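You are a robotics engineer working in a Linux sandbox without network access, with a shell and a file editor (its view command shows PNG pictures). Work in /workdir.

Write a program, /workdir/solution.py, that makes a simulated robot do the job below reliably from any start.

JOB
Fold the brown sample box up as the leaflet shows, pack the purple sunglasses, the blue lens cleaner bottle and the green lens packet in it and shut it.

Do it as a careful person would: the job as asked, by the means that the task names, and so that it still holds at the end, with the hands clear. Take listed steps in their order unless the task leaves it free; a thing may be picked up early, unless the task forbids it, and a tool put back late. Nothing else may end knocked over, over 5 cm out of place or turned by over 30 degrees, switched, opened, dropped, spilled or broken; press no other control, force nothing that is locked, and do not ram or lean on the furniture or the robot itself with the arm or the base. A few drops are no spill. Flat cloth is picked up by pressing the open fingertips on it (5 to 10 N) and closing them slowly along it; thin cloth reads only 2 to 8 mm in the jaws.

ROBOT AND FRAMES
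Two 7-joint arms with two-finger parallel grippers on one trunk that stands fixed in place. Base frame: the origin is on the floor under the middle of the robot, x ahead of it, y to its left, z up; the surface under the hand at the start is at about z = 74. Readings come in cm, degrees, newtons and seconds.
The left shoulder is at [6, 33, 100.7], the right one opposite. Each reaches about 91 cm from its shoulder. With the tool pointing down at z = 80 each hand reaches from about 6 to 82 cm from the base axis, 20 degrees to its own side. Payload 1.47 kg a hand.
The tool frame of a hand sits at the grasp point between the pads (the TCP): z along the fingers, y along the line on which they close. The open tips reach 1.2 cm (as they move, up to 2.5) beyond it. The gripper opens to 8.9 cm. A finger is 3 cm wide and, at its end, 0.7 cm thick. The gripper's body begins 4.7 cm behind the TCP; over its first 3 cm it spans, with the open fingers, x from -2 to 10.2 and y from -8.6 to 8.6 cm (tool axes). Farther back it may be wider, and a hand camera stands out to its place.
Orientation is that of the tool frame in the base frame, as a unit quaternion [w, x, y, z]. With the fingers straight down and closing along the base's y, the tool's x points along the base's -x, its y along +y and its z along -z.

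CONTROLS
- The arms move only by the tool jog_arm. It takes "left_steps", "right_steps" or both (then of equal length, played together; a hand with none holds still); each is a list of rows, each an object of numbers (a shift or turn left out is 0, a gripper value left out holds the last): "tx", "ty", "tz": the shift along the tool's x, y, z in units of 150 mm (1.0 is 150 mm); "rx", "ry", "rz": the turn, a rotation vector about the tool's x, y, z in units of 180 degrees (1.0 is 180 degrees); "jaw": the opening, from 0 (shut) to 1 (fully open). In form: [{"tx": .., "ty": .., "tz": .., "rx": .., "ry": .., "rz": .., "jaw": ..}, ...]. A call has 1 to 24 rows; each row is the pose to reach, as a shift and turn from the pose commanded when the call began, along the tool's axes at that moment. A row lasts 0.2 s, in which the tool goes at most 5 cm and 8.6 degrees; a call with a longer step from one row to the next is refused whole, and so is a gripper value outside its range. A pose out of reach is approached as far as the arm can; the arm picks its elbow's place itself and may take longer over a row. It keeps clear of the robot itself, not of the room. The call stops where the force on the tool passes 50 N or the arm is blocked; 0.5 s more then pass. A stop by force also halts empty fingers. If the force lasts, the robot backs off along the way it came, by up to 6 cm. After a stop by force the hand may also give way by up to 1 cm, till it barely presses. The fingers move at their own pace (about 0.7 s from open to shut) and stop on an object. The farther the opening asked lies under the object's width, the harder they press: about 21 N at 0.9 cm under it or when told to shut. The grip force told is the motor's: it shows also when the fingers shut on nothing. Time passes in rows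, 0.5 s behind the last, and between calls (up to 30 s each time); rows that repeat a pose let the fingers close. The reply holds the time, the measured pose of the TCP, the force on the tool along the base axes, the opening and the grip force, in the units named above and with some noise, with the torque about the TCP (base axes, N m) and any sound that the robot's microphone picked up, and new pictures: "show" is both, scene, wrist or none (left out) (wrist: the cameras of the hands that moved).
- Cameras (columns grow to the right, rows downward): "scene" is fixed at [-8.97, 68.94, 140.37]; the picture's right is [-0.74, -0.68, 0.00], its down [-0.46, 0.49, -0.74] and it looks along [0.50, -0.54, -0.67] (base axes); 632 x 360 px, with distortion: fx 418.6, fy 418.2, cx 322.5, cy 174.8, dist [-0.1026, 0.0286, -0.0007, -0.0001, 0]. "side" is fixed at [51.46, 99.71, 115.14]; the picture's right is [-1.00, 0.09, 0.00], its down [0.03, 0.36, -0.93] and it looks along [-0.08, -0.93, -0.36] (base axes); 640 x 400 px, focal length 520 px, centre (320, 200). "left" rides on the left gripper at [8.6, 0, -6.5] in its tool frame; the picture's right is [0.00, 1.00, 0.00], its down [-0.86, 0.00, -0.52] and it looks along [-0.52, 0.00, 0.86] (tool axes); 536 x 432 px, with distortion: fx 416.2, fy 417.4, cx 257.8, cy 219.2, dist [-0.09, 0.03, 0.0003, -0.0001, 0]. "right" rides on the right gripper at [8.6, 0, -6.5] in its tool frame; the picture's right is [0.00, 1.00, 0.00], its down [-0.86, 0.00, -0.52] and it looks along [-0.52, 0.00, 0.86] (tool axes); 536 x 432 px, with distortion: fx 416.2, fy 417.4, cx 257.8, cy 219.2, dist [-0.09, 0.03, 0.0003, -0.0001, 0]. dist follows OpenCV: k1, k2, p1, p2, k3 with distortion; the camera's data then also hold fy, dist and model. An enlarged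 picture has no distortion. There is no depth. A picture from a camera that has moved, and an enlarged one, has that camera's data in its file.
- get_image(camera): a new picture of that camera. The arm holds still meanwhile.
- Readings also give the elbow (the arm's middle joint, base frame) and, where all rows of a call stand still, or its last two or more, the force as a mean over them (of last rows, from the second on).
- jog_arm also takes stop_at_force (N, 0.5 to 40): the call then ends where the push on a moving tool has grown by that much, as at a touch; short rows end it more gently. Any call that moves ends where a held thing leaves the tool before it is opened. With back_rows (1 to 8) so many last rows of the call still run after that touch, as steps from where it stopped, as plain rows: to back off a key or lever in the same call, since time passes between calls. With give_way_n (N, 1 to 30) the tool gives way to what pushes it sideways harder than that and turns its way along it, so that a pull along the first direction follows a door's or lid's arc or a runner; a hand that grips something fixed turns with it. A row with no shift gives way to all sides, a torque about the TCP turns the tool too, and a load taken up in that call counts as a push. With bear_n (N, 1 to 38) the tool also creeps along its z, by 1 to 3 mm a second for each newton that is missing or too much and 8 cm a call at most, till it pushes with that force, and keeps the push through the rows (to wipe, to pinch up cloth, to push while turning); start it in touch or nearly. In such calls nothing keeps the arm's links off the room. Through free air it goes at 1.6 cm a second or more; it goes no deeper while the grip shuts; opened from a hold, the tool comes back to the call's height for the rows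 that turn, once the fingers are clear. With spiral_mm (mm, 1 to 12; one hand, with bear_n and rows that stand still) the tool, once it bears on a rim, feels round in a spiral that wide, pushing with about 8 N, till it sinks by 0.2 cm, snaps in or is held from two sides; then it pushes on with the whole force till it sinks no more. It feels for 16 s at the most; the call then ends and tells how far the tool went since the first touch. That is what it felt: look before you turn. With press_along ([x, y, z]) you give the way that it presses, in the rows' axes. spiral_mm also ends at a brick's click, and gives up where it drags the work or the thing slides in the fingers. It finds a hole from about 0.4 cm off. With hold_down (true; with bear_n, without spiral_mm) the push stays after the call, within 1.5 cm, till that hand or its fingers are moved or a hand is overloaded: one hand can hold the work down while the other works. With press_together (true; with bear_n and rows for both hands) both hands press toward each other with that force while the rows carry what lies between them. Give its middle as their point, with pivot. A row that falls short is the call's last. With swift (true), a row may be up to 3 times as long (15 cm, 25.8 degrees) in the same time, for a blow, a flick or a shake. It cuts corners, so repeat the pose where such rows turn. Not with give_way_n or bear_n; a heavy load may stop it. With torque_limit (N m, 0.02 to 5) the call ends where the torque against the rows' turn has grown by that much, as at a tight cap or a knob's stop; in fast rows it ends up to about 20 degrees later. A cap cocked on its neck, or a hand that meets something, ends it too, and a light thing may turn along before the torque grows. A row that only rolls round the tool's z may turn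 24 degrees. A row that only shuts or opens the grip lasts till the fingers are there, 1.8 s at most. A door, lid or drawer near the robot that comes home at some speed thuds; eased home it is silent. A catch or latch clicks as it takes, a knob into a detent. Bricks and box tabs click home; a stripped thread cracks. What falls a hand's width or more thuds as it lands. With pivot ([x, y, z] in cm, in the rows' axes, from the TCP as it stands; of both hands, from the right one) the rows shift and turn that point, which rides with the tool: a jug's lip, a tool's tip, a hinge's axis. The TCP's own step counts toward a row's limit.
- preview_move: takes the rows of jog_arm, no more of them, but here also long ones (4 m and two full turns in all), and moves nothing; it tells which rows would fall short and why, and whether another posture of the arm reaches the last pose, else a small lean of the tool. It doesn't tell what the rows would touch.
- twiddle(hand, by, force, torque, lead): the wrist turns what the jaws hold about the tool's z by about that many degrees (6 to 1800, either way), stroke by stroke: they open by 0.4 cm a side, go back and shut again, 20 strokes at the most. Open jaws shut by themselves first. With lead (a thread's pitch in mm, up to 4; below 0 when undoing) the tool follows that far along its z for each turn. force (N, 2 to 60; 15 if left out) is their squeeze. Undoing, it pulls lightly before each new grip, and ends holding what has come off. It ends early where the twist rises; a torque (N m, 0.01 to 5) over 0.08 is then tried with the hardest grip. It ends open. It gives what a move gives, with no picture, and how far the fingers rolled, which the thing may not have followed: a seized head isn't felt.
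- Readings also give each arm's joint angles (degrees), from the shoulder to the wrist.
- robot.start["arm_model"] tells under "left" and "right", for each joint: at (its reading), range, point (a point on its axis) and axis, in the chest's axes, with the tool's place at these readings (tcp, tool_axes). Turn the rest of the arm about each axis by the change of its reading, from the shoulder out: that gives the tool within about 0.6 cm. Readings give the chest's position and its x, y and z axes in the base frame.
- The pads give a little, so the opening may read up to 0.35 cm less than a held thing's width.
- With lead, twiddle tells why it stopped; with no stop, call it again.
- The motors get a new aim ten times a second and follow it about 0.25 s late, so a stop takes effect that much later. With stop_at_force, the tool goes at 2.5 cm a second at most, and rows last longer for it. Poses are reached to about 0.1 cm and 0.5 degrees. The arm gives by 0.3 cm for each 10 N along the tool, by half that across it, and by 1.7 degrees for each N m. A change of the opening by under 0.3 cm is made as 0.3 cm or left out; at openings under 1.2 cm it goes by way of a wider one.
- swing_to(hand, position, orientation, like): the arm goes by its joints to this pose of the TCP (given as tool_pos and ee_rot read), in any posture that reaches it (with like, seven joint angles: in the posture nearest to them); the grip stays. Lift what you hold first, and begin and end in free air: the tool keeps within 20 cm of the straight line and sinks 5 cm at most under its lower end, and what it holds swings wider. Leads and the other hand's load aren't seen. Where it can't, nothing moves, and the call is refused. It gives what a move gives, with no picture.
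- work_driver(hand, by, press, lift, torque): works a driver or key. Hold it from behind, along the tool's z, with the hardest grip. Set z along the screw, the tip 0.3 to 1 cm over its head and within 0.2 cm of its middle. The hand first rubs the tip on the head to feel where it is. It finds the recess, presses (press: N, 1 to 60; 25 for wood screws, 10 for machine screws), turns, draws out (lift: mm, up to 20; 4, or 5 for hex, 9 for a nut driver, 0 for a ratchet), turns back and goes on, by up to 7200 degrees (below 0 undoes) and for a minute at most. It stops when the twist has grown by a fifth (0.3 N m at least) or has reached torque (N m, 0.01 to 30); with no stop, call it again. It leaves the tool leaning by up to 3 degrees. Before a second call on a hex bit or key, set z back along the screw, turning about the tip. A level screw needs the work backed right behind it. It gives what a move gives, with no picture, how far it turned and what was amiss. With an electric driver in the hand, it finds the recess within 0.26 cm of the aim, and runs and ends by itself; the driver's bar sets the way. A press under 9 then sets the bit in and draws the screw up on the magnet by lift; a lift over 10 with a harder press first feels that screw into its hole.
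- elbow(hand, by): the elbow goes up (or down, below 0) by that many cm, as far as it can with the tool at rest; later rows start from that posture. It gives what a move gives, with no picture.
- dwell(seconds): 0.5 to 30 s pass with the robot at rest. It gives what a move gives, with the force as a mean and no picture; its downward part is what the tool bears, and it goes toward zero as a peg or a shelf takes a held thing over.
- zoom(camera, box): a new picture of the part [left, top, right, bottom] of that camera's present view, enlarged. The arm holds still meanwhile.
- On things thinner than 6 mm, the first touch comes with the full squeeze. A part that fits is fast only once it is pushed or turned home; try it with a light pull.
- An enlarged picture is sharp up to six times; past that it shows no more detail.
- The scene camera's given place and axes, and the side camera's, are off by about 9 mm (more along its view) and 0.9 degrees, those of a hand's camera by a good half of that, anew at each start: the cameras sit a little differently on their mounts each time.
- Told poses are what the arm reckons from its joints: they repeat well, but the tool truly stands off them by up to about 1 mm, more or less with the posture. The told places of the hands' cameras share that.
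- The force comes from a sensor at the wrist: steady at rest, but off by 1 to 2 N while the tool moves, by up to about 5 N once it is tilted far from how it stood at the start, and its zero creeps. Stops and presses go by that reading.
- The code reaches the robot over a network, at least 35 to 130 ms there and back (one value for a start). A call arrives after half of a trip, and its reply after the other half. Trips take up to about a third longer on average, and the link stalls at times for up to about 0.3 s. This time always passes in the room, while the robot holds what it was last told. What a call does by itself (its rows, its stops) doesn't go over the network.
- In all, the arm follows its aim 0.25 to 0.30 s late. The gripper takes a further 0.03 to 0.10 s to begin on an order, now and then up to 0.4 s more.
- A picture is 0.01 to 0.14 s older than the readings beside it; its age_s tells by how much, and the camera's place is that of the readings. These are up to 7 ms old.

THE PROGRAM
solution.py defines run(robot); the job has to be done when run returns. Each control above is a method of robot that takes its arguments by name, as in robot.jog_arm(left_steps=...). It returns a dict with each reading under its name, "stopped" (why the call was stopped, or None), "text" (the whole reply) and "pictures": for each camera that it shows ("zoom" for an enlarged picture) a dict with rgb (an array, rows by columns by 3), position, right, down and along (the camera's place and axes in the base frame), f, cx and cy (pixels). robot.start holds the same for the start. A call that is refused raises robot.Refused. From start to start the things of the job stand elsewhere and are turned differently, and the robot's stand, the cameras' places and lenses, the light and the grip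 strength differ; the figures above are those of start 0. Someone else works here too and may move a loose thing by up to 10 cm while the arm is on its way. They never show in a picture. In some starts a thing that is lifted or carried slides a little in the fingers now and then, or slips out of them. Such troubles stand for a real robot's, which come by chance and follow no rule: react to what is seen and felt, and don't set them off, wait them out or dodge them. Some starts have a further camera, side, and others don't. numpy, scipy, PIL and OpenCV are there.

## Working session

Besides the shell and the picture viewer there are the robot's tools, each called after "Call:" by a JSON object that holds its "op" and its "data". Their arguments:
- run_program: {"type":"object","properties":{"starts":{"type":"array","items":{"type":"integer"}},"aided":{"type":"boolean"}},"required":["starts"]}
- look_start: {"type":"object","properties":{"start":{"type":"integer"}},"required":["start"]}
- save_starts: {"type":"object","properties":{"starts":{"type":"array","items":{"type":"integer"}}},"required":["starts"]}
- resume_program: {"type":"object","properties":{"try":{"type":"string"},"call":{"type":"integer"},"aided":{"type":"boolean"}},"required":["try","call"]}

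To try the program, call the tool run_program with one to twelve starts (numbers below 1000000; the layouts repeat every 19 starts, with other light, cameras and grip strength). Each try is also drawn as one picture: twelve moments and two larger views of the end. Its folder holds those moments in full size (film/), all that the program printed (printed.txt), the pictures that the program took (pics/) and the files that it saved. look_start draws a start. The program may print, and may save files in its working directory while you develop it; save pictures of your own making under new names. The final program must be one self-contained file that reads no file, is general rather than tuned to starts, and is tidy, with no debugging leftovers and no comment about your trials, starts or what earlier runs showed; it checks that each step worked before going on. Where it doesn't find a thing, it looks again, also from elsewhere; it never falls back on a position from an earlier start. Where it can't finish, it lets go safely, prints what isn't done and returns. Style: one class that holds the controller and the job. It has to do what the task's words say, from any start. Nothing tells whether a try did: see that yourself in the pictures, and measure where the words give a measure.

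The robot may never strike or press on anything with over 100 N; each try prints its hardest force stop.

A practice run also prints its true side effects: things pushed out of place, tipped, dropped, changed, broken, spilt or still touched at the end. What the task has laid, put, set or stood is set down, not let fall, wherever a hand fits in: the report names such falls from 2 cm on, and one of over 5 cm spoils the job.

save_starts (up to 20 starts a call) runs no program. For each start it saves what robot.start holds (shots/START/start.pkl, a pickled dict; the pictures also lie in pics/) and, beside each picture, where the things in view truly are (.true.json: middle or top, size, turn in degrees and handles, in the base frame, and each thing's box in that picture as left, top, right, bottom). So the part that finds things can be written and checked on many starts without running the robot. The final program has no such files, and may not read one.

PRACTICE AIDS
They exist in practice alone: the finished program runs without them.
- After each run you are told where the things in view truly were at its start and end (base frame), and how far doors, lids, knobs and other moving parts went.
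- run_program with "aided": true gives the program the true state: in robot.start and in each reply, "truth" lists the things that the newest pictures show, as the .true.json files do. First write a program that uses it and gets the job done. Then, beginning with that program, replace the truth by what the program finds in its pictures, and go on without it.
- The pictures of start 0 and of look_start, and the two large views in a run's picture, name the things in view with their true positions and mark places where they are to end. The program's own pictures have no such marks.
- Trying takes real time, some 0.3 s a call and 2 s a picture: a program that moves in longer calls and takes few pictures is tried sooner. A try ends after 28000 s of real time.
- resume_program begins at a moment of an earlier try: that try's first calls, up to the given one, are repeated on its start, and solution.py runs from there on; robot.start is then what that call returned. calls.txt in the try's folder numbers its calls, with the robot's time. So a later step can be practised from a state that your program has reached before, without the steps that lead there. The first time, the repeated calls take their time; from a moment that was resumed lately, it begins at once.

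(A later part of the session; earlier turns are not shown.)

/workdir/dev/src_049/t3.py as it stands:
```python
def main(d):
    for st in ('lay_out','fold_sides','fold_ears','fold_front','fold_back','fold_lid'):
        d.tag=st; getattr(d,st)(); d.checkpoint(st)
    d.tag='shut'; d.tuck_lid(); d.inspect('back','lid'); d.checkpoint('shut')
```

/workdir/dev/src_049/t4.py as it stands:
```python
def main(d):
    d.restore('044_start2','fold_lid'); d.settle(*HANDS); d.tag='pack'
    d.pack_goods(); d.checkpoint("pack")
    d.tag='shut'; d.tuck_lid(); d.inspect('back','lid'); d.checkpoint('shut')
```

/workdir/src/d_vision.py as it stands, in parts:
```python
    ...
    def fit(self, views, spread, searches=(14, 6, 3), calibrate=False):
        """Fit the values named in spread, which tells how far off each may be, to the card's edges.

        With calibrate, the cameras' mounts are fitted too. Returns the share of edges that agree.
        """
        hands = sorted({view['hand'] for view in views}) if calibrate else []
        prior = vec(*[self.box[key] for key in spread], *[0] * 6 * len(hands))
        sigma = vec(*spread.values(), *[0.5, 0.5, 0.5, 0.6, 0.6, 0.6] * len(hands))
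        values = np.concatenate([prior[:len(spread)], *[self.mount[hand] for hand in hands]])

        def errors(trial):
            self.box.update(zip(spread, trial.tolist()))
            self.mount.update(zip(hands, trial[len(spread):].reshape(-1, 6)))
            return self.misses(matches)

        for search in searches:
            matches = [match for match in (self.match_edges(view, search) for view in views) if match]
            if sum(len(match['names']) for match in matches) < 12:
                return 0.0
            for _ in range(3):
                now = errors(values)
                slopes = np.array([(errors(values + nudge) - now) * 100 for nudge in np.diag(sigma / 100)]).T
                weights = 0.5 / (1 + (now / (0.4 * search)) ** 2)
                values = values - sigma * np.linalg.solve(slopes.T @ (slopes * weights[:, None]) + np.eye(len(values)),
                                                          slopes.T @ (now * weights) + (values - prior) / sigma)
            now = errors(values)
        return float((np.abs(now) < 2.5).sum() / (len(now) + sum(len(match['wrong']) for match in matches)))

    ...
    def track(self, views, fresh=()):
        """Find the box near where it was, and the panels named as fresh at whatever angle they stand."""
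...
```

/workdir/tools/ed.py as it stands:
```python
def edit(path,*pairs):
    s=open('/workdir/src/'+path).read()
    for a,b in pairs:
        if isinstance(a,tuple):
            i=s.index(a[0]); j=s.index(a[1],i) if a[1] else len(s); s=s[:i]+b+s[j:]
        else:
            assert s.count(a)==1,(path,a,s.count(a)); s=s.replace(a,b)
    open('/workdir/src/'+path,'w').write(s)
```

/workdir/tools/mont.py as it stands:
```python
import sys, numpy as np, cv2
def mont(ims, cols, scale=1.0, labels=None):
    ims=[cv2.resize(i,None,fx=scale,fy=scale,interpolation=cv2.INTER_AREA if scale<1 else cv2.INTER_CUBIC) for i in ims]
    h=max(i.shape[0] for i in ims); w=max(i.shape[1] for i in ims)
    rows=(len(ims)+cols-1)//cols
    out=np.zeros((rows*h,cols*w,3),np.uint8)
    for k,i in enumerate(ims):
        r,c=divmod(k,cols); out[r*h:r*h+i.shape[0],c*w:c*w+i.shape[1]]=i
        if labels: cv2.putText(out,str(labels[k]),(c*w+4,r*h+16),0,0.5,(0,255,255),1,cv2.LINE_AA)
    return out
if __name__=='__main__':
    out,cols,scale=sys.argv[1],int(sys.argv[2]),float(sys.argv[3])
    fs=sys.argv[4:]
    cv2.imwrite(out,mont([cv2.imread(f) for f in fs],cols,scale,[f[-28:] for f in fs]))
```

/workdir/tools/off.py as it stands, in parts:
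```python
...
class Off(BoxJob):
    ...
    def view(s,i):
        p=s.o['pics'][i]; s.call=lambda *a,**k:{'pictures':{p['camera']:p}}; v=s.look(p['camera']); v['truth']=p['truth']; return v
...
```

```bash
cd /workdir && cat src/dbg.py src/t3.py src/t4.py tools/b.sh; cat tmp/s2.py; ls
```

```text
import pickle, os, sys, time, traceback
np.set_printoptions(precision=2,suppress=True,linewidth=170)
class Dev(BoxJob):
    def __init__(s,robot):
        s.out={'log':[],'pics':[]}; s.T={}; s.keep(robot.start)
        if 'left_width' not in robot.start:
            robot.start={**robot.start,**robot.dwell(seconds=0.5)}
        super().__init__(robot)
    def say(s,*a):
        with open('log.txt','a') as f: print(*a,file=f)
    def keep(s,r):
        s.out['log'].append({k:v for k,v in r.items() if k not in ('pictures','arm_model')})
        for t in r.get('truth') or []: s.T[t['name'].replace('brown sample box ','')]=dict(t,clock=r.get('clock'))
    def call(s,control,**a):
        r=super().call(control,**a); s.keep(r); s.out['log'][-1]['control']=control
        for k,p in (r.get('pictures') or {}).items(): s.out['pics'].append(dict(p,camera=k,truth=dict(s.T),n=len(s.out['log'])-1,tag=getattr(s,'tag',''),box=dict(s.box)))
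        x=s.extra()
        if x and not ('stop_at_force' in a and 'changed by as much' in x) and 'bear_n' not in a and control=='jog_arm' or (control=='swing_to' and r['stopped']): s.say('   !!',len(s.out['log'])-1,x[:160])
        return r
    def extra(s):
        return ' | '.join(l for l in s.state['text'].split('\n') if l and not l.startswith(('clock','left_','right_','chest')) and 'joints allow' not in l and 'stops so far' not in l)
    def err(s):
        b=s.T.get('brown sample box')
        if not b: return ''
        yaw=b['yaw']; l,r=s.T.get('left side'),s.T.get('right side')
        return f"e({s.box['x']-b['centre'][0]:.2f},{s.box['y']-b['centre'][1]:.2f},{wrap(s.box['yaw']-yaw):.1f})"+(f" tilt{b['tilt']}" if b['tilt'] else '')
    def Fb(s,h): return (s.frame()[1].T@s.force(h)).round(0).astype(int)
    def note(s,*w):
        o=' '.join((f"{short(x)}={s.T[NAMES[x]]['now']:.0f}" if NAMES[x] in s.T else x+'=?') if isinstance(x,str) and x in NAMES else str(np.round(x,2 if np.ndim(x)==0 else 1) if not isinstance(x,str) else x) for x in w)
        s.say(f"{len(s.out['log'])-1} t{s.state['clock']:.0f} {o} L{s.Fb('left')} R{s.Fb('right')} {s.err()}")
    def fit(s,views,spread,*a,**k):
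        q=super().fit(views,spread,*a,**k)
        s.say(f"  fit#{len(s.out['pics'])-1} {q:.2f} {s.err()}",' '.join(f"{short(k)}={s.box[k]:.0f}/{s.T[NAMES[k]]['now'] if NAMES[k] in s.T else -99:.0f}" for k in spread if k in NAMES)); return q
    def seen(s,k,f):
        t=s.T.get(TN[k])
        if f is None or not t: return s.say('  seen',k,None if f is None else 'no truth')
        e=(f[0]+f[1]*GOODS[k].cap/2-t['centre'])@np.array([f[1],np.cross(Z,f[1])]).T; a=np.degrees(np.arctan2(f[1][1],f[1][0]))-t['yaw']-(0 if k=='sunglasses' else 90)
        o,A=s.frame(); b=s.T['brown sample box']; tb=(vec(*t['centre'])-b['centre'])@turn(Z,b['yaw'])
        s.say(f"  seen#{len(s.out['pics'])-1} {k} err({e[0]:.2f},{e[1]:.2f},{wrap(a,180):.0f}) score {s.score[0]:.2f} {s.score[1]:.2f} true in box {tb.round(1)} yaw {wrap(t['yaw']-b['yaw'],180):.0f} tilt {t['tilt']}")
    def checkpoint(s,name):
        s.out.setdefault('cp',{})[name]=(len(s.out['log'])-1+s.out.get('base',0),pickle.dumps({k:v for k,v in vars(s).items() if k not in('robot','out','state')})); s.say('CHECKPOINT',name,s.out['cp'][name][0])
    def restore(s,run,name):
        import glob
        n,b=pickle.load(open(glob.glob(f'/workdir/runs/{run}/out.pkl')[0],'rb'))['cp'][name]; T=s.T; vars(s).update(pickle.loads(b)); s.T.update(T); s.out['base']=n
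TN={'sunglasses':'purple sunglasses','bottle':'blue lens cleaner bottle','packet':'green lens packet'}
NAMES={'front':'front wall','rim':'wall top','inner':'inner wall','back':'back wall','lid':'lid','flap':'lid flap',**{f'{h} wing':f'{h} lid wing' for h in HANDS},**{k:k for k in PANELS if 'side' in k or 'ear' in k}}
def short(k): return ''.join(w[0] for w in k.split()) if ' ' in k else k
def run(robot):
    d=Dev(robot)
    try: main(d)
    except Exception as e: d.say(traceback.format_exc()[-600:]); print(repr(e))
    finally: pickle.dump(d.out,open('out.pkl','wb'))
STAGES=('lay_out','fold_sides','fold_front','fold_lid','pack_goods','shut')
def main(d):
    for st in STAGES:
        d.tag=st; getattr(d,st)(); d.checkpoint(st)
    print('DONE')
def main(d):
    d.restore('049_start2','pack'); d.settle(*HANDS)
    d.tag='shut'; d.shut(); d.checkpoint('shut')
#!/bin/bash
cd /workdir; cat src/[a-k]_*.py src/dbg.py src/$1.py > solution.py; python3 -m py_compile solution.py
exec(open('/workdir/tools/off.py').read())
cp=pickle.loads(pickle.load(open('/workdir/runs/049_start2/out.pkl','rb'))['cp']['pack'][1]); d=Off('/workdir/runs/050_start2')
for k in ('mount','table_tint','table_edge','box','locked'): setattr(d,k,cp[k])
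V=[d.view(2),d.view(3)]; d.box=dict(d.o['pics'][3]['box']); print(d.locked)
me=d.match_edges
def spy(v,s):
    m=me(v,s); print(s,v['hand'],{k:round(d.box[k],1) for k in ('back','lid','flap')},{n:(int((m['names']==n).sum()),round(float(np.median(d.misses([m])[m['names']==n])),1)) for n in set(m['names'].tolist())},dict(zip(*[x.tolist() for x in np.unique(m['wrong'],return_counts=True)]))); return m
d.match_edges=spy
d.track(V,('back','lid')); print(d.box['lid'])
__pycache__
dev
pics
runs
shots
solution.py
src
start0
tmp
tools
```

```bash
cd /workdir && cat tools/off.py tools/pics.py; cat runs/050_start2/log.txt | tail -40; python3 tools/pics.py '050*' 2 1.0 '' '2,4'
```

```text
"""offline helpers"""
import pickle,glob,sys,time
sys.path.insert(0,'/workdir/tools'); from mont import mont
exec(''.join(open(f).read() for f in sorted(glob.glob('/workdir/src/[a-k]_*.py'))))
np.set_printoptions(precision=2,suppress=True,linewidth=170)
def runs(g): return sorted(glob.glob('/workdir/runs/'+g),key=lambda s:(s.split('/')[-1][:3],int(s.split('start')[-1])))
class Off(BoxJob):
    def __init__(s,run):
        s.o=pickle.load(open(run+'/out.pkl','rb')); s.n=int(run.split('start')[-1])
        class R: start=pickle.load(open(f'/workdir/shots/{s.n%19}/start.pkl','rb'))
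        super().__init__(R)
    def view(s,i):
        p=s.o['pics'][i]; s.call=lambda *a,**k:{'pictures':{p['camera']:p}}; v=s.look(p['camera']); v['truth']=p['truth']; return v
    def overlay(s,v,search=3,k=2):
        im=cv2.resize(np.clip(v['rgb'],0,255).astype(np.uint8)[:,:,::-1],None,fx=k,fy=k,interpolation=cv2.INTER_CUBIC)
        P=lambda q:tuple(int(round((c+0.5)*k-0.5)) for c in q)
        for q in s.outline(v)[2]: cv2.circle(im,P(q),1,(0,0,255),-1)
        m=s.match_edges(v,search)
        if m:
            for q in m['targets']: cv2.circle(im,P(q),1,(255,0,0),-1)
        return im
def save(ims,cols,scale=1,labels=None): cv2.imwrite('/workdir/tmp/v.png',mont(ims,cols,scale,labels))
"""pics.py RUNGLOB cols scale [regex on 'camera:tag'] [slice]"""
import sys,pickle,cv2,glob,re
sys.path.insert(0,'/workdir/tools')
from mont import mont
ims=[];ls=[]
for run in sorted(glob.glob(f'/workdir/runs/{sys.argv[1]}'),key=lambda s:int(s.split('start')[-1])):
    o=pickle.load(open(run+'/out.pkl','rb'))
    for i,p in enumerate(o['pics']):
        l=f"{run.split('start')[-1]}#{i} {p['camera']}:{p['tag']}"
        if re.search(sys.argv[4] if len(sys.argv)>4 else '.',l): ims.append(p['rgb'][:,:,::-1].copy()); ls.append(l)
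if len(sys.argv)>5: s=eval('slice('+sys.argv[5]+')'); ims=ims[s]; ls=ls[s]
cv2.imwrite('/workdir/tmp/v.png',mont(ims,int(sys.argv[2]),float(sys.argv[3]),ls)); print(len(ims))
43 t709 70 back=87 lid=94 flap=86 lw=100 rw=100 L[0 0 0] R[0 0 0] e(-0.02,0.10,0.1)
45 t714 guided back=87 lid=94 flap=86 lw=100 rw=100 L[0 0 0] R[0 0 0] e(-0.02,0.10,0.1)
46 t715 84 back=87 lid=94 flap=86 lw=100 rw=100 L[0 0 0] R[0 0 0] e(0.08,0.10,0.1)
48 t718 pressed back=87 lid=94 flap=86 lw=100 rw=100 L[1 0 2] R[0 0 0] e(0.08,0.10,0.1)
49 t720 released back=87 lid=94 flap=85 lw=100 rw=100 L[0 0 1] R[0 0 0] e(0.08,0.10,0.1)
  fit#7 0.78 e(-0.01,0.12,-0.0) back=87/87 lid=86/94 flap=87/85 lw=103/100 lbe=93/89 rw=101/100 rbe=94/89
56 t734 lid tip [ 0.  -6.   6.5] L[0 0 0] R[0 0 0] e(-0.01,0.12,-0.0)
  fit#8 0.92 e(-0.00,0.12,-0.0) 
  fit#9 0.90 e(0.04,0.08,-0.2) 
68 t755 up back=87 lid=94 flap=85 lw=100 rw=100 L[0 0 1] R[ 5 -2 15] e(-0.06,0.08,-0.2)
69 t759 61 back=87 lid=94 flap=85 lw=100 rw=100 L[0 0 0] R[ 4 -2 15] e(-0.06,0.08,-0.2)
71 t761 70 back=87 lid=94 flap=85 lw=100 rw=100 L[0 0 0] R[0 0 0] e(-0.06,0.08,-0.2)
73 t766 guided back=87 lid=94 flap=85 lw=100 rw=100 L[0 0 0] R[0 0 0] e(-0.06,0.08,-0.2)
74 t768 84 back=87 lid=94 flap=85 lw=100 rw=100 L[0 0 0] R[0 0 0] e(0.04,0.08,-0.2)
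76 t771 pressed back=87 lid=94 flap=85 lw=100 rw=100 L[0 0 0] R[0 0 0] e(0.04,0.08,-0.2)
77 t773 released back=87 lid=94 flap=85 lw=100 rw=100 L[0 0 0] R[0 0 0] e(0.04,0.08,-0.2)
  fit#11 0.77 e(0.04,0.15,-0.2) back=87/87 lid=73/94 flap=84/85 lw=104/100 lbe=93/89 rw=102/100 rbe=94/89
84 t787 lid tip [ 0.  -5.3  9.3] L[0 0 0] R[0 0 0] e(0.04,0.15,-0.2)
  fit#12 1.00 e(0.05,0.12,-0.2) 
  fit#13 1.00 e(0.01,0.06,-0.5) 
96 t810 up back=87 lid=94 flap=85 lw=100 rw=100 L[0 0 0] R[ 4 -1 14] e(0.01,0.06,0.5)
97 t814 61 back=87 lid=94 flap=85 lw=100 rw=100 L[0 0 0] R[ 4 -2 15] e(0.01,0.06,0.5)
99 t816 70 back=87 lid=94 flap=85 lw=100 rw=100 L[0 0 0] R[0 0 0] e(0.01,0.06,0.5)
101 t821 guided back=87 lid=94 flap=85 lw=100 rw=100 L[0 0 0] R[0 0 0] e(0.01,0.06,0.5)
102 t822 84 back=87 lid=94 flap=85 lw=100 rw=100 L[0 0 0] R[0 0 0] e(0.01,0.06,-0.5)
104 t826 pressed back=87 lid=94 flap=85 lw=100 rw=100 L[0 1 1] R[0 0 0] e(0.01,0.06,-0.5)
105 t827 released back=87 lid=94 flap=85 lw=100 rw=100 L[0 0 0] R[0 0 0] e(0.01,0.06,-0.5)
  fit#15 0.79 e(-0.07,0.09,-0.5) back=87/87 lid=74/94 flap=85/85 lw=106/100 lbe=93/89 rw=103/100 rbe=94/89
112 t841 lid tip [ 0.  -5.4  9.2] L[0 0 0] R[0 0 0] e(-0.07,0.09,-0.5)
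Traceback (most recent call last):
  File "solution.py", line 1417, in run
    try: main(d)
         ~~~~^^^
  File "solution.py", line 1422, in main
    d.tag='shut'; d.shut(); d.checkpoint('shut')
                  ~~~~~~^^
  File "solution.py", line 1348, in shut
    raise RuntimeError('the lid does not stay shut')
RuntimeError: the lid does not stay shut

2
```

View /workdir/tmp/v.png

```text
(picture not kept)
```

```bash
cd /workdir && ls runs | tr '\n' ' ' && cat > tmp/e1.py <<'EOF'
exec(open('tools/ed.py').read())
edit('d_vision.py',("""                weights = 0.5 / (1 + (now / (0.4 * search)) ** 2)
""","""                slopes[np.abs(slopes) < 0.6] = 0
                weights = 0.5 / (1 + (now / (0.4 * search)) ** 2)
"""))
EOF
python3 tmp/e1.py; cat > tmp/s3.py <<'EOF'
exec(open('/workdir/tools/off.py').read())
cp=pickle.loads(pickle.load(open('/workdir/runs/049_start2/out.pkl','rb'))['cp']['pack'][1]); d=Off('/workdir/runs/050_start2')
for k in ('mount','table_tint','table_edge','box','locked'): setattr(d,k,cp[k])
f=d.fit
def spy(*a,**k):
    b=dict(d.box); q=f(*a,**k); print(round(q,2),{k:(round(b[k],1),round(d.box[k],1)) for k in a[1]}); return q
d.fit=spy
for i in (2,6,10,14):
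    V=[d.view(i),d.view(i+1)]; d.box=dict(d.o['pics'][i+1]['box'])
    d.track(V,('back','lid'))
EOF
python3 tmp/s3.py
```

```text
002_start0 003_start0 004_start0 005_start0 006_start7 007_start7 008_start7 009_start7 010_start7 011_start7 012_start0 013_start7 014_start7 015_start7 016_start7 017_start7 018_start7 019_start7 020_start7 021_start7 022_start7 023_start7 024_start7 025_start7 026_start7 027_start7 028_start7 029_start7 030_start7 031_start7 032_start7 033_start7 034_start7 035_start7 036_start7 037_start7 038_start0 038_start1 038_start10 038_start11 038_start2 038_start3 038_start4 038_start5 038_start6 038_start7 038_start8 038_start9 039_start0 039_start10 039_start18 039_start8 040_start0 040_start3 041_start3 042_start3 043_start3 044_start0 044_start1 044_start10 044_start2 045_start2 046_start2 047_start2 048_start2 049_start2 050_start2 1.0 {'x': (39.1, 39.0), 'y': (20.0, 20.1), 'yaw': (-90.9, -90.7), 'back': (90, 87.0), 'lid': (90, 91.2), 'flap': (87.0, 87.0), 'left wing': (101.4, 101.4), 'left back ear': (93.0, 93.0), 'right wing': (100.4, 100.4), 'right back ear': (94.2, 94.2)}
1.0 {'x': (39.1, 39.0), 'y': (20.1, 20.2), 'yaw': (-90.9, -91.0), 'back': (90, 87.0), 'lid': (90, 90.9), 'flap': (87.0, 87.0), 'left wing': (103.0, 103.0), 'left back ear': (93.0, 93.0), 'right wing': (101.2, 101.2), 'right back ear': (94.2, 94.2)}
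1.0 {'x': (39.2, 39.0), 'y': (20.3, 20.3), 'yaw': (-91.2, -91.2), 'back': (90, 87.0), 'lid': (90, 91.1), 'flap': (87.0, 87.0), 'left wing': (102.6, 102.6), 'left back ear': (93.0, 93.0), 'right wing': (101.3, 101.3), 'right back ear': (94.2, 94.2)}
1.0 {'x': (39.1, 39.0), 'y': (20.5, 20.5), 'yaw': (-91.5, -91.5), 'back': (90, 87.1), 'lid': (90, 91.0), 'flap': (87.0, 87.0), 'left wing': (104.1, 104.1), 'left back ear': (93.0, 93.0), 'right wing': (101.8, 101.8), 'right back ear': (94.2, 94.2)}
```

```bash
cd /workdir && tools/b.sh t3
```

```text
(no output)
```

Call:
{"op": "run_program", "data": {"starts": [1,3,8,10], "aided": true}}

```text
start 1: the program ran to its end; ended at 942 s after 486 calls; force stops 0; side effects: none; picture: runs/051_start1/film.png
truly, at the start (base frame, cm): brown sample box middle [52.1, 23.2, 74.1], turned -51.0 degrees; purple sunglasses middle [53.1, -16.9, 76.3], turned -165.0 degrees; brown sample box inside top [52.3, 23.3, 74.3], turned -51.0 degrees; blue lens cleaner bottle middle [55.4, -7.6, 75.6], turned -162.0 degrees; green lens packet middle [47.2, -9.7, 75.4], turned -171.0 degrees; goods tray middle [51.9, -12.1, 74.5], turned -166.0 degrees; purple sunglasses inner arm middle [53.7, -17.8, 75.2], turned to -0.0 degrees (shut 0.0, open 86.0); purple sunglasses outer arm middle [53.0, -17.9, 74.8], turned to 0.6 degrees (shut 0.0, open 86.0); brown sample box right front ear middle [51.7, 8.1, 74.1], turned to -0.0 degrees (shut 90.0, open 0.0); brown sample box left front ear middle [37.2, 25.7, 74.1], turned to -0.0 degrees (shut 90.0, open 0.0); brown sample box front wall middle [44.7, 17.0, 74.1], turned to -0.0 degrees (shut 90.0, open 0.0); brown sample box left side middle [44.9, 32.0,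 74.1], turned to 0.0 degrees (shut 90.0, open 0.0); brown sample box wall top middle [42.7, 15.4, 74.1], turned to -0.0 degrees (shut 90.0, open 0.0); brown sample box inner wall middle [40.7, 13.8, 74.1], turned to 0.0 degrees (shut 90.0, open 0.0); brown sample box right side middle [59.4, 14.4, 74.1], turned to 0.0 degrees (shut 90.0, open 0.0); brown sample box left back ear middle [52.3, 38.1, 74.1], turned to 0.0 degrees (shut 90.0, open 0.0)
truly, at the end (base frame, cm): brown sample box middle [39.1, 14.5, 74.1], turned -86.0 degrees; purple sunglasses middle [36.4, 14.6, 76.1], turned 93.0 degrees; brown sample box inside top [39.2, 14.5, 74.3], turned -86.0 degrees; blue lens cleaner bottle middle [43.4, 17.3, 75.4], turned -176.0 degrees; green lens packet middle [42.7, 10.0, 75.2], turned -87.0 degrees; brown sample box left lid wing middle [39.0, 23.0, 76.8], turned to 97.4 degrees (shut 90.0, open 0.0); brown sample box right lid wing middle [40.0, 6.2, 76.8], turned to 102.2 degrees (shut 90.0, open 0.0); brown sample box left side middle [38.5, 23.6, 76.4], turned to 90.5 degrees (shut 90.0, open 0.0); brown sample box right side middle [39.6, 5.3, 76.4], turned to 90.3 degrees (shut 90.0, open 0.0); brown sample box left back ear middle [45.7, 21.5, 76.4], turned to 90.9 degrees (shut 90.0, open 0.0); brown sample box right back ear middle [46.5, 8.3, 76.4], turned to 90.4 degrees (shut 90.0, open 0.0); brown sample box lid middle [39.8, 14.5, 78.5], turned to 93.8 degrees (shut 90.0, open 0.0); brown sample box right front ear middle [32.4, 7.7, 76.4], turned to 89.6 degrees (shut 90.0, open 0.0); brown sample box back wall middle [46.6, 14.9, 76.4], turned to 87.4 degrees (shut 90.0, open 0.0); brown sample box left front ear middle [31.6, 20.3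, 76.4], turned to 89.6 degrees (shut 90.0, open 0.0); brown sample box wall top middle [32.0, 14.0, 78.6], turned to 90.9 degrees (shut 90.0, open 0.0)
truly, parts that move: purple sunglasses inner arm turns from 0 (shut) to 86 (open) degrees: -0 at the start, -0 to 0.1 on the way, -0 at the end; purple sunglasses outer arm turns from 0 (shut) to 86 (open) degrees: 0.6 at the start, 0.4 to 1 on the way, 0.7 at the end; brown sample box right front ear turns from 90 (shut) to 0 (open) degrees: -0 at the start, -37.9 to 142.4 on the way, 89.6 at the end; brown sample box left front ear turns from 90 (shut) to 0 (open) degrees: -0 at the start, -43.7 to 139.8 on the way, 89.6 at the end; brown sample box front wall turns from 90 (shut) to 0 (open) degrees: -0 at the start, -0 to 90.7 on the way, 89.3 at the end; brown sample box left side turns from 90 (shut) to 0 (open) degrees: 0 at the start, 0 to 150.4 on the way, 90.5 at the end; brown sample box wall top turns from 90 (shut) to 0 (open) degrees: -0 at the start, -0 to 98.2 on the way, 90.9 at the end; brown sample box inner wall turns from 90 (shut) to 0 (open) degrees: 0 at the start, 0 to 108.7 on the way, 88.2 at the end
fold_side is broken off: the finger slid over the edge of the right side
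fold_side is broken off: the finger slid over the edge of the right side
lock_front is broken off: stopped in row 2 (right hand): the held thing left the tool; the commanded pose is now the measured one
fold_wing is broken off: a place was out of reach
fold_wing is broken off: a place was out of reach
DONE

start 3: the program ran to its end; ended at 41 s after 19 calls; force stops 0; side effects: none; picture: runs/051_start3/film.png
truly, at the start (base frame, cm): brown sample box middle [49.2, 25.2, 74.1], turned -111.0 degrees; purple sunglasses middle [54.6, -5.0, 76.3], turned -58.0 degrees; brown sample box inside top [49.3, 25.1, 74.3], turned -111.0 degrees; blue lens cleaner bottle middle [45.1, -5.5, 75.6], turned -54.0 degrees; green lens packet middle [49.5, -12.8, 75.4], turned -63.0 degrees; goods tray middle [50.4, -7.5, 74.5], turned -58.0 degrees; purple sunglasses inner arm middle [55.3, -4.1, 75.2], turned to -0.0 degrees (shut 0.0, open 86.0); purple sunglasses outer arm middle [55.6, -4.7, 74.8], turned to 0.6 degrees (shut 0.0, open 86.0); brown sample box right side middle [45.2, 14.5, 74.1], turned to 0.0 degrees (shut 90.0, open 0.0); brown sample box right front ear middle [35.9, 18.0, 74.1], turned to -0.0 degrees (shut 90.0, open 0.0); brown sample box front wall middle [40.1, 28.6, 74.1], turned to -0.0 degrees (shut 90.0, open 0.0); brown sample box wall top middle [37.7, 29.5, 74.1], turned to -0.0 degrees (shut 90.0, open 0.0); brown sample box inner wall middle [35.3, 30.4, 74.1], turned to 0.0 degrees (shut 90.0, open 0.0); brown sample box right back ear middle [54.2, 11.1, 74.1], turned to 0.0 degrees (shut 90.0, open 0.0); brown sample box back wall middle [58.2, 21.8, 74.1], turned to -0.0 degrees (shut 90.0, open 0.0);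 brown sample box left side middle [53.2, 35.9, 74.1], turned to 0.0 degrees (shut 90.0, open 0.0)
truly, at the end (base frame, cm): brown sample box middle [46.1, 23.7, 74.2], turned -93.0 degrees; purple sunglasses middle [54.6, -5.0, 76.3], turned -58.0 degrees; brown sample box inside top [46.2, 23.7, 74.3], turned -93.0 degrees; blue lens cleaner bottle middle [45.1, -5.5, 75.6], turned -54.0 degrees; green lens packet middle [49.5, -12.8, 75.4], turned -63.0 degrees; brown sample box left back ear middle [56.3, 34.5, 74.2], turned to 0.2 degrees (shut 90.0, open 0.0); brown sample box right back ear middle [55.0, 11.7, 74.2], turned to 0.0 degrees (shut 90.0, open 0.0); brown sample box left lid wing middle [65.8, 33.0, 74.2], turned to 0.0 degrees (shut 90.0, open 0.0); brown sample box right lid wing middle [64.6, 12.2, 74.2], turned to 0.0 degrees (shut 90.0, open 0.0); brown sample box left side middle [46.7, 35.1, 74.2], turned to 0.0 degrees (shut 90.0, open 0.0); brown sample box back wall middle [55.7, 23.1, 74.2], turned to -0.0 degrees (shut 90.0, open 0.0); brown sample box right side middle [45.4, 12.3, 74.2], turned to -0.0 degrees (shut 90.0, open 0.0); purple sunglasses inner arm middle [55.3, -4.1, 75.2], turned to -0.0 degrees (shut 0.0, open 86.0); brown sample box lid middle [64.9, 22.6, 74.2], turned to 0.0 degrees (shut 90.0, open 0.0); purple sunglasses outer arm middle [55.6, -4.7, 74.8], turned to 0.6 degrees (shut 0.0, open 86.0); goods tray middle [50.4, -7.5, 74.5], turned -58.0 degrees
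truly, parts that move: purple sunglasses inner arm turns from 0 (shut) to 86 (open) degrees: -0 at the start, -0 to -0 on the way, -0 at the end; purple sunglasses outer arm turns from 0 (shut) to 86 (open) degrees: 0.6 at the start, 0.6 to 0.6 on the way, 0.6 at the end; brown sample box right side turns from 90 (shut) to 0 (open) degrees: 0 at the start, 0 to 0 on the way, -0 at the end; brown sample box right front ear turns from 90 (shut) to 0 (open) degrees: -0 at the start, -0 to -0 on the way, 0 at the end; brown sample box front wall turns from 90 (shut) to 0 (open) degrees: -0 at the start, -0 to -0 on the way, 0 at the end; brown sample box wall top turns from 90 (shut) to 0 (open) degrees: -0 at the start, -0 to -0 on the way, -0 at the end; brown sample box inner wall turns from 90 (shut) to 0 (open) degrees: 0 at the start, 0 to 0 on the way, -0 at the end; brown sample box right back ear turns from 90 (shut) to 0 (open) degrees: 0 at the start, 0 to 0 on the way, 0 at the end
RuntimeError('a place was out of reach')

start 8: the program ran to its end; ended at 783 s after 408 calls; force stops 0; side effects: none; picture: runs/051_start8/film.png
truly, at the start (base frame, cm): brown sample box middle [45.9, 25.2, 74.1], turned -138.0 degrees; purple sunglasses middle [40.4, -11.2, 76.3], turned 80.0 degrees; brown sample box inside top [46.0, 25.1, 74.3], turned -138.0 degrees; blue lens cleaner bottle middle [47.8, -17.3, 75.6], turned 83.0 degrees; green lens packet middle [49.4, -8.9, 75.4], turned 74.0 degrees; purple sunglasses inner arm middle [39.3, -11.3, 75.2], turned to -0.0 degrees (shut 0.0, open 86.0); purple sunglasses outer arm middle [39.5, -10.7, 74.8], turned to 0.6 degrees (shut 0.0, open 86.0); goods tray middle [45.2, -12.2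, 74.5], turned 79.0 degrees; brown sample box right side middle [37.4, 17.6, 74.1], turned to 0.0 degrees (shut 90.0, open 0.0); brown sample box right back ear middle [43.9, 10.4, 74.1], turned to 0.0 degrees (shut 90.0, open 0.0); brown sample box back wall middle [52.4, 18.0, 74.1], turned to -0.0 degrees (shut 90.0, open 0.0); brown sample box right front ear middle [30.8, 24.9, 74.1], turned to -0.0 degrees (shut 90.0, open 0.0); brown sample box front wall middle [39.4, 32.4, 74.1], turned to -0.0 degrees (shut 90.0, open 0.0); brown sample box wall top middle [37.7, 34.3, 74.1], turned to -0.0 degrees (shut 90.0, open 0.0); brown sample box right lid wing middle [51.0, 4.1, 74.1], turned to 0.0 degrees (shut 90.0, open 0.0); brown sample box lid middle [58.5, 11.2, 74.1], turned to 0.0 degrees (shut 90.0, open 0.0)
truly, at the end (base frame, cm): brown sample box middle [39.1, 13.7, 74.1], turned -90.0 degrees; purple sunglasses middle [36.6, 14.1, 76.1], turned 91.0 degrees; brown sample box inside top [39.2, 13.7, 74.3], turned -90.0 degrees; blue lens cleaner bottle middle [43.7, 16.5, 75.4], turned 179.0 degrees; green lens packet middle [42.1, 8.9, 75.2], turned 90.0 degrees; brown sample box right lid wing middle [39.5, 5.2, 76.7], turned to 97.5 degrees (shut 90.0, open 0.0); brown sample box left lid wing middle [39.6, 22.2, 76.7], turned to 98.0 degrees (shut 90.0, open 0.0); brown sample box right side middle [39.0, 4.6, 76.4], turned to 90.4 degrees (shut 90.0, open 0.0); brown sample box left side middle [39.1, 22.8, 76.4], turned to 90.7 degrees (shut 90.0, open 0.0); brown sample box right back ear middle [46.0, 7.1, 76.4], turned to 91.5 degrees (shut 90.0, open 0.0); brown sample box left back ear middle [46.1, 20.3, 76.4], turned to 91.5 degrees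 (shut 90.0, open 0.0); brown sample box lid middle [39.8, 13.7, 78.4], turned to 94.7 degrees (shut 90.0, open 0.0); brown sample box right front ear middle [31.9, 7.5, 76.4], turned to 89.6 degrees (shut 90.0, open 0.0); brown sample box back wall middle [46.6, 13.7, 76.4], turned to 87.5 degrees (shut 90.0, open 0.0); brown sample box left front ear middle [32.0, 20.0, 76.4], turned to 89.6 degrees (shut 90.0, open 0.0); brown sample box wall top middle [32.0, 13.8, 78.7], turned to 90.0 degrees (shut 90.0, open 0.0)
truly, parts that move: purple sunglasses inner arm turns from 0 (shut) to 86 (open) degrees: -0 at the start, -0 to 0.1 on the way, -0 at the end; purple sunglasses outer arm turns from 0 (shut) to 86 (open) degrees: 0.6 at the start, 0.3 to 1 on the way, 0.7 at the end; brown sample box right side turns from 90 (shut) to 0 (open) degrees: 0 at the start, 0 to 151.5 on the way, 90.4 at the end; brown sample box right back ear turns from 90 (shut) to 0 (open) degrees: 0 at the start, -47.7 to 160.8 on the way, 91.5 at the end; brown sample box back wall turns from 90 (shut) to 0 (open) degrees: -0 at the start, -1.4 to 90.7 on the way, 87.5 at the end; brown sample box right front ear turns from 90 (shut) to 0 (open) degrees: -0 at the start, -47.7 to 146.3 on the way, 89.6 at the end; brown sample box front wall turns from 90 (shut) to 0 (open) degrees: -0 at the start, -1.5 to 90.6 on the way, 89.3 at the end; brown sample box wall top turns from 90 (shut) to 0 (open) degrees: -0 at the start, -0 to 98.9 on the way, 90 at the end
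fold_side is broken off: the finger slid over the edge of the left side
DONE

start 10: the program ran to its end; ended at 972 s after 492 calls; force stops 0; side effects: none; picture: runs/051_start10/film.png
truly, at the start (base frame, cm): brown sample box middle [48.6, 23.7, 74.1], turned -117.0 degrees; purple sunglasses middle [49.3, -4.8, 76.3], turned 43.0 degrees; brown sample box inside top [48.8, 23.7, 74.3], turned -117.0 degrees; blue lens cleaner bottle middle [51.6, -14.1, 75.6], turned 46.0 degrees; green lens packet middle [57.9, -8.4, 75.4], turned 37.0 degrees; purple sunglasses inner arm middle [48.4, -4.2, 75.2], turned to -0.0 degrees (shut 0.0, open 86.0); purple sunglasses outer arm middle [48.9, -3.8, 74.8], turned to 0.6 degrees (shut 0.0, open 86.0); goods tray middle [52.6, -8.5, 74.5], turned 42.0 degrees; brown sample box right side middle [43.5, 13.6, 74.1], turned to 0.0 degrees (shut 90.0, open 0.0); brown sample box right front ear middle [34.6, 18.1, 74.1], turned to -0.0 degrees (shut 90.0, open 0.0); brown sample box front wall middle [40.0, 28.1, 74.1], turned to -0.0 degrees (shut 90.0, open 0.0); brown sample box wall top middle [37.7, 29.3, 74.1], turned to -0.0 degrees (shut 90.0, open 0.0); brown sample box inner wall middle [35.4, 30.4, 74.1], turned to 0.0 degrees (shut 90.0, open 0.0); brown sample box right back ear middle [52.0, 9.2, 74.1], turned to 0.0 degrees (shut 90.0, open 0.0); brown sample box back wall middle [57.3, 19.3, 74.1], turned to -0.0 degrees (shut 90.0, open 0.0); brown sample box left side middle [53.8, 33.9, 74.1], turned to 0.0 degrees (shut 90.0, open 0.0)
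truly, at the end (base frame, cm): brown sample box middle [39.2, 21.5, 74.1], turned -86.0 degrees; purple sunglasses middle [36.4, 21.3, 76.1], turned -84.0 degrees; brown sample box inside top [39.3, 21.5, 74.3], turned -86.0 degrees; blue lens cleaner bottle middle [43.5, 24.3, 75.4], turned -176.0 degrees; green lens packet middle [42.9, 17.1, 75.2], turned 95.0 degrees; brown sample box right lid wing middle [40.2, 13.2, 76.8], turned to 103.1 degrees (shut 90.0, open 0.0); brown sample box left lid wing middle [39.0, 29.9, 76.7], turned to 98.7 degrees (shut 90.0, open 0.0); brown sample box right side middle [39.8, 12.4, 76.4], turned to 90.1 degrees (shut 90.0, open 0.0); brown sample box left side middle [38.5, 30.6, 76.4], turned to 90.5 degrees (shut 90.0, open 0.0); brown sample box right back ear middle [46.7, 15.4, 76.4], turned to 90.6 degrees (shut 90.0, open 0.0); brown sample box left back ear middle [45.7, 28.5, 76.4], turned to 91.0 degrees (shut 90.0, open 0.0); brown sample box lid middle [39.9, 21.5, 78.4], turned to 94.4 degrees (shut 90.0, open 0.0); brown sample box right front ear middle [32.6, 14.7, 76.4], turned to 89.6 degrees (shut 90.0, open 0.0); brown sample box back wall middle [46.7, 22.0, 76.4], turned to 87.5 degrees (shut 90.0, open 0.0); brown sample box left front ear middle [31.7, 27.2, 76.4], turned to 89.6 degrees (shut 90.0, open 0.0); brown sample box wall top middle [32.1, 21.0, 78.6], turned to 91.2 degrees (shut 90.0, open 0.0)
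truly, parts that move: purple sunglasses inner arm turns from 0 (shut) to 86 (open) degrees: -0 at the start, -0 to 0.1 on the way, -0 at the end; purple sunglasses outer arm turns from 0 (shut) to 86 (open) degrees: 0.6 at the start, 0.5 to 1.1 on the way, 0.7 at the end; brown sample box right side turns from 90 (shut) to 0 (open) degrees: 0 at the start, 0 to 151.5 on the way, 90.1 at the end; brown sample box right front ear turns from 90 (shut) to 0 (open) degrees: -0 at the start, -47.9 to 142.9 on the way, 89.6 at the end; brown sample box front wall turns from 90 (shut) to 0 (open) degrees: -0 at the start, -0 to 90.7 on the way, 89.4 at the end; brown sample box wall top turns from 90 (shut) to 0 (open) degrees: -0 at the start, -0 to 98.8 on the way, 91.2 at the end; brown sample box inner wall turns from 90 (shut) to 0 (open) degrees: 0 at the start, 0 to 108.8 on the way, 87.9 at the end; brown sample box right back ear turns from 90 (shut) to 0 (open) degrees: 0 at the start, -47.9 to 158.9 on the way, 90.6 at the end
fold_side is broken off: the finger slid over the edge of the right side
fold_side is broken off: the finger slid over the edge of the right side
fold_wing is broken off: a place was out of reach
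fold_wing is broken off: a place was out of reach
fold_wing is broken off: swing_to was refused: it found no way there; nothing moved
DONE
```

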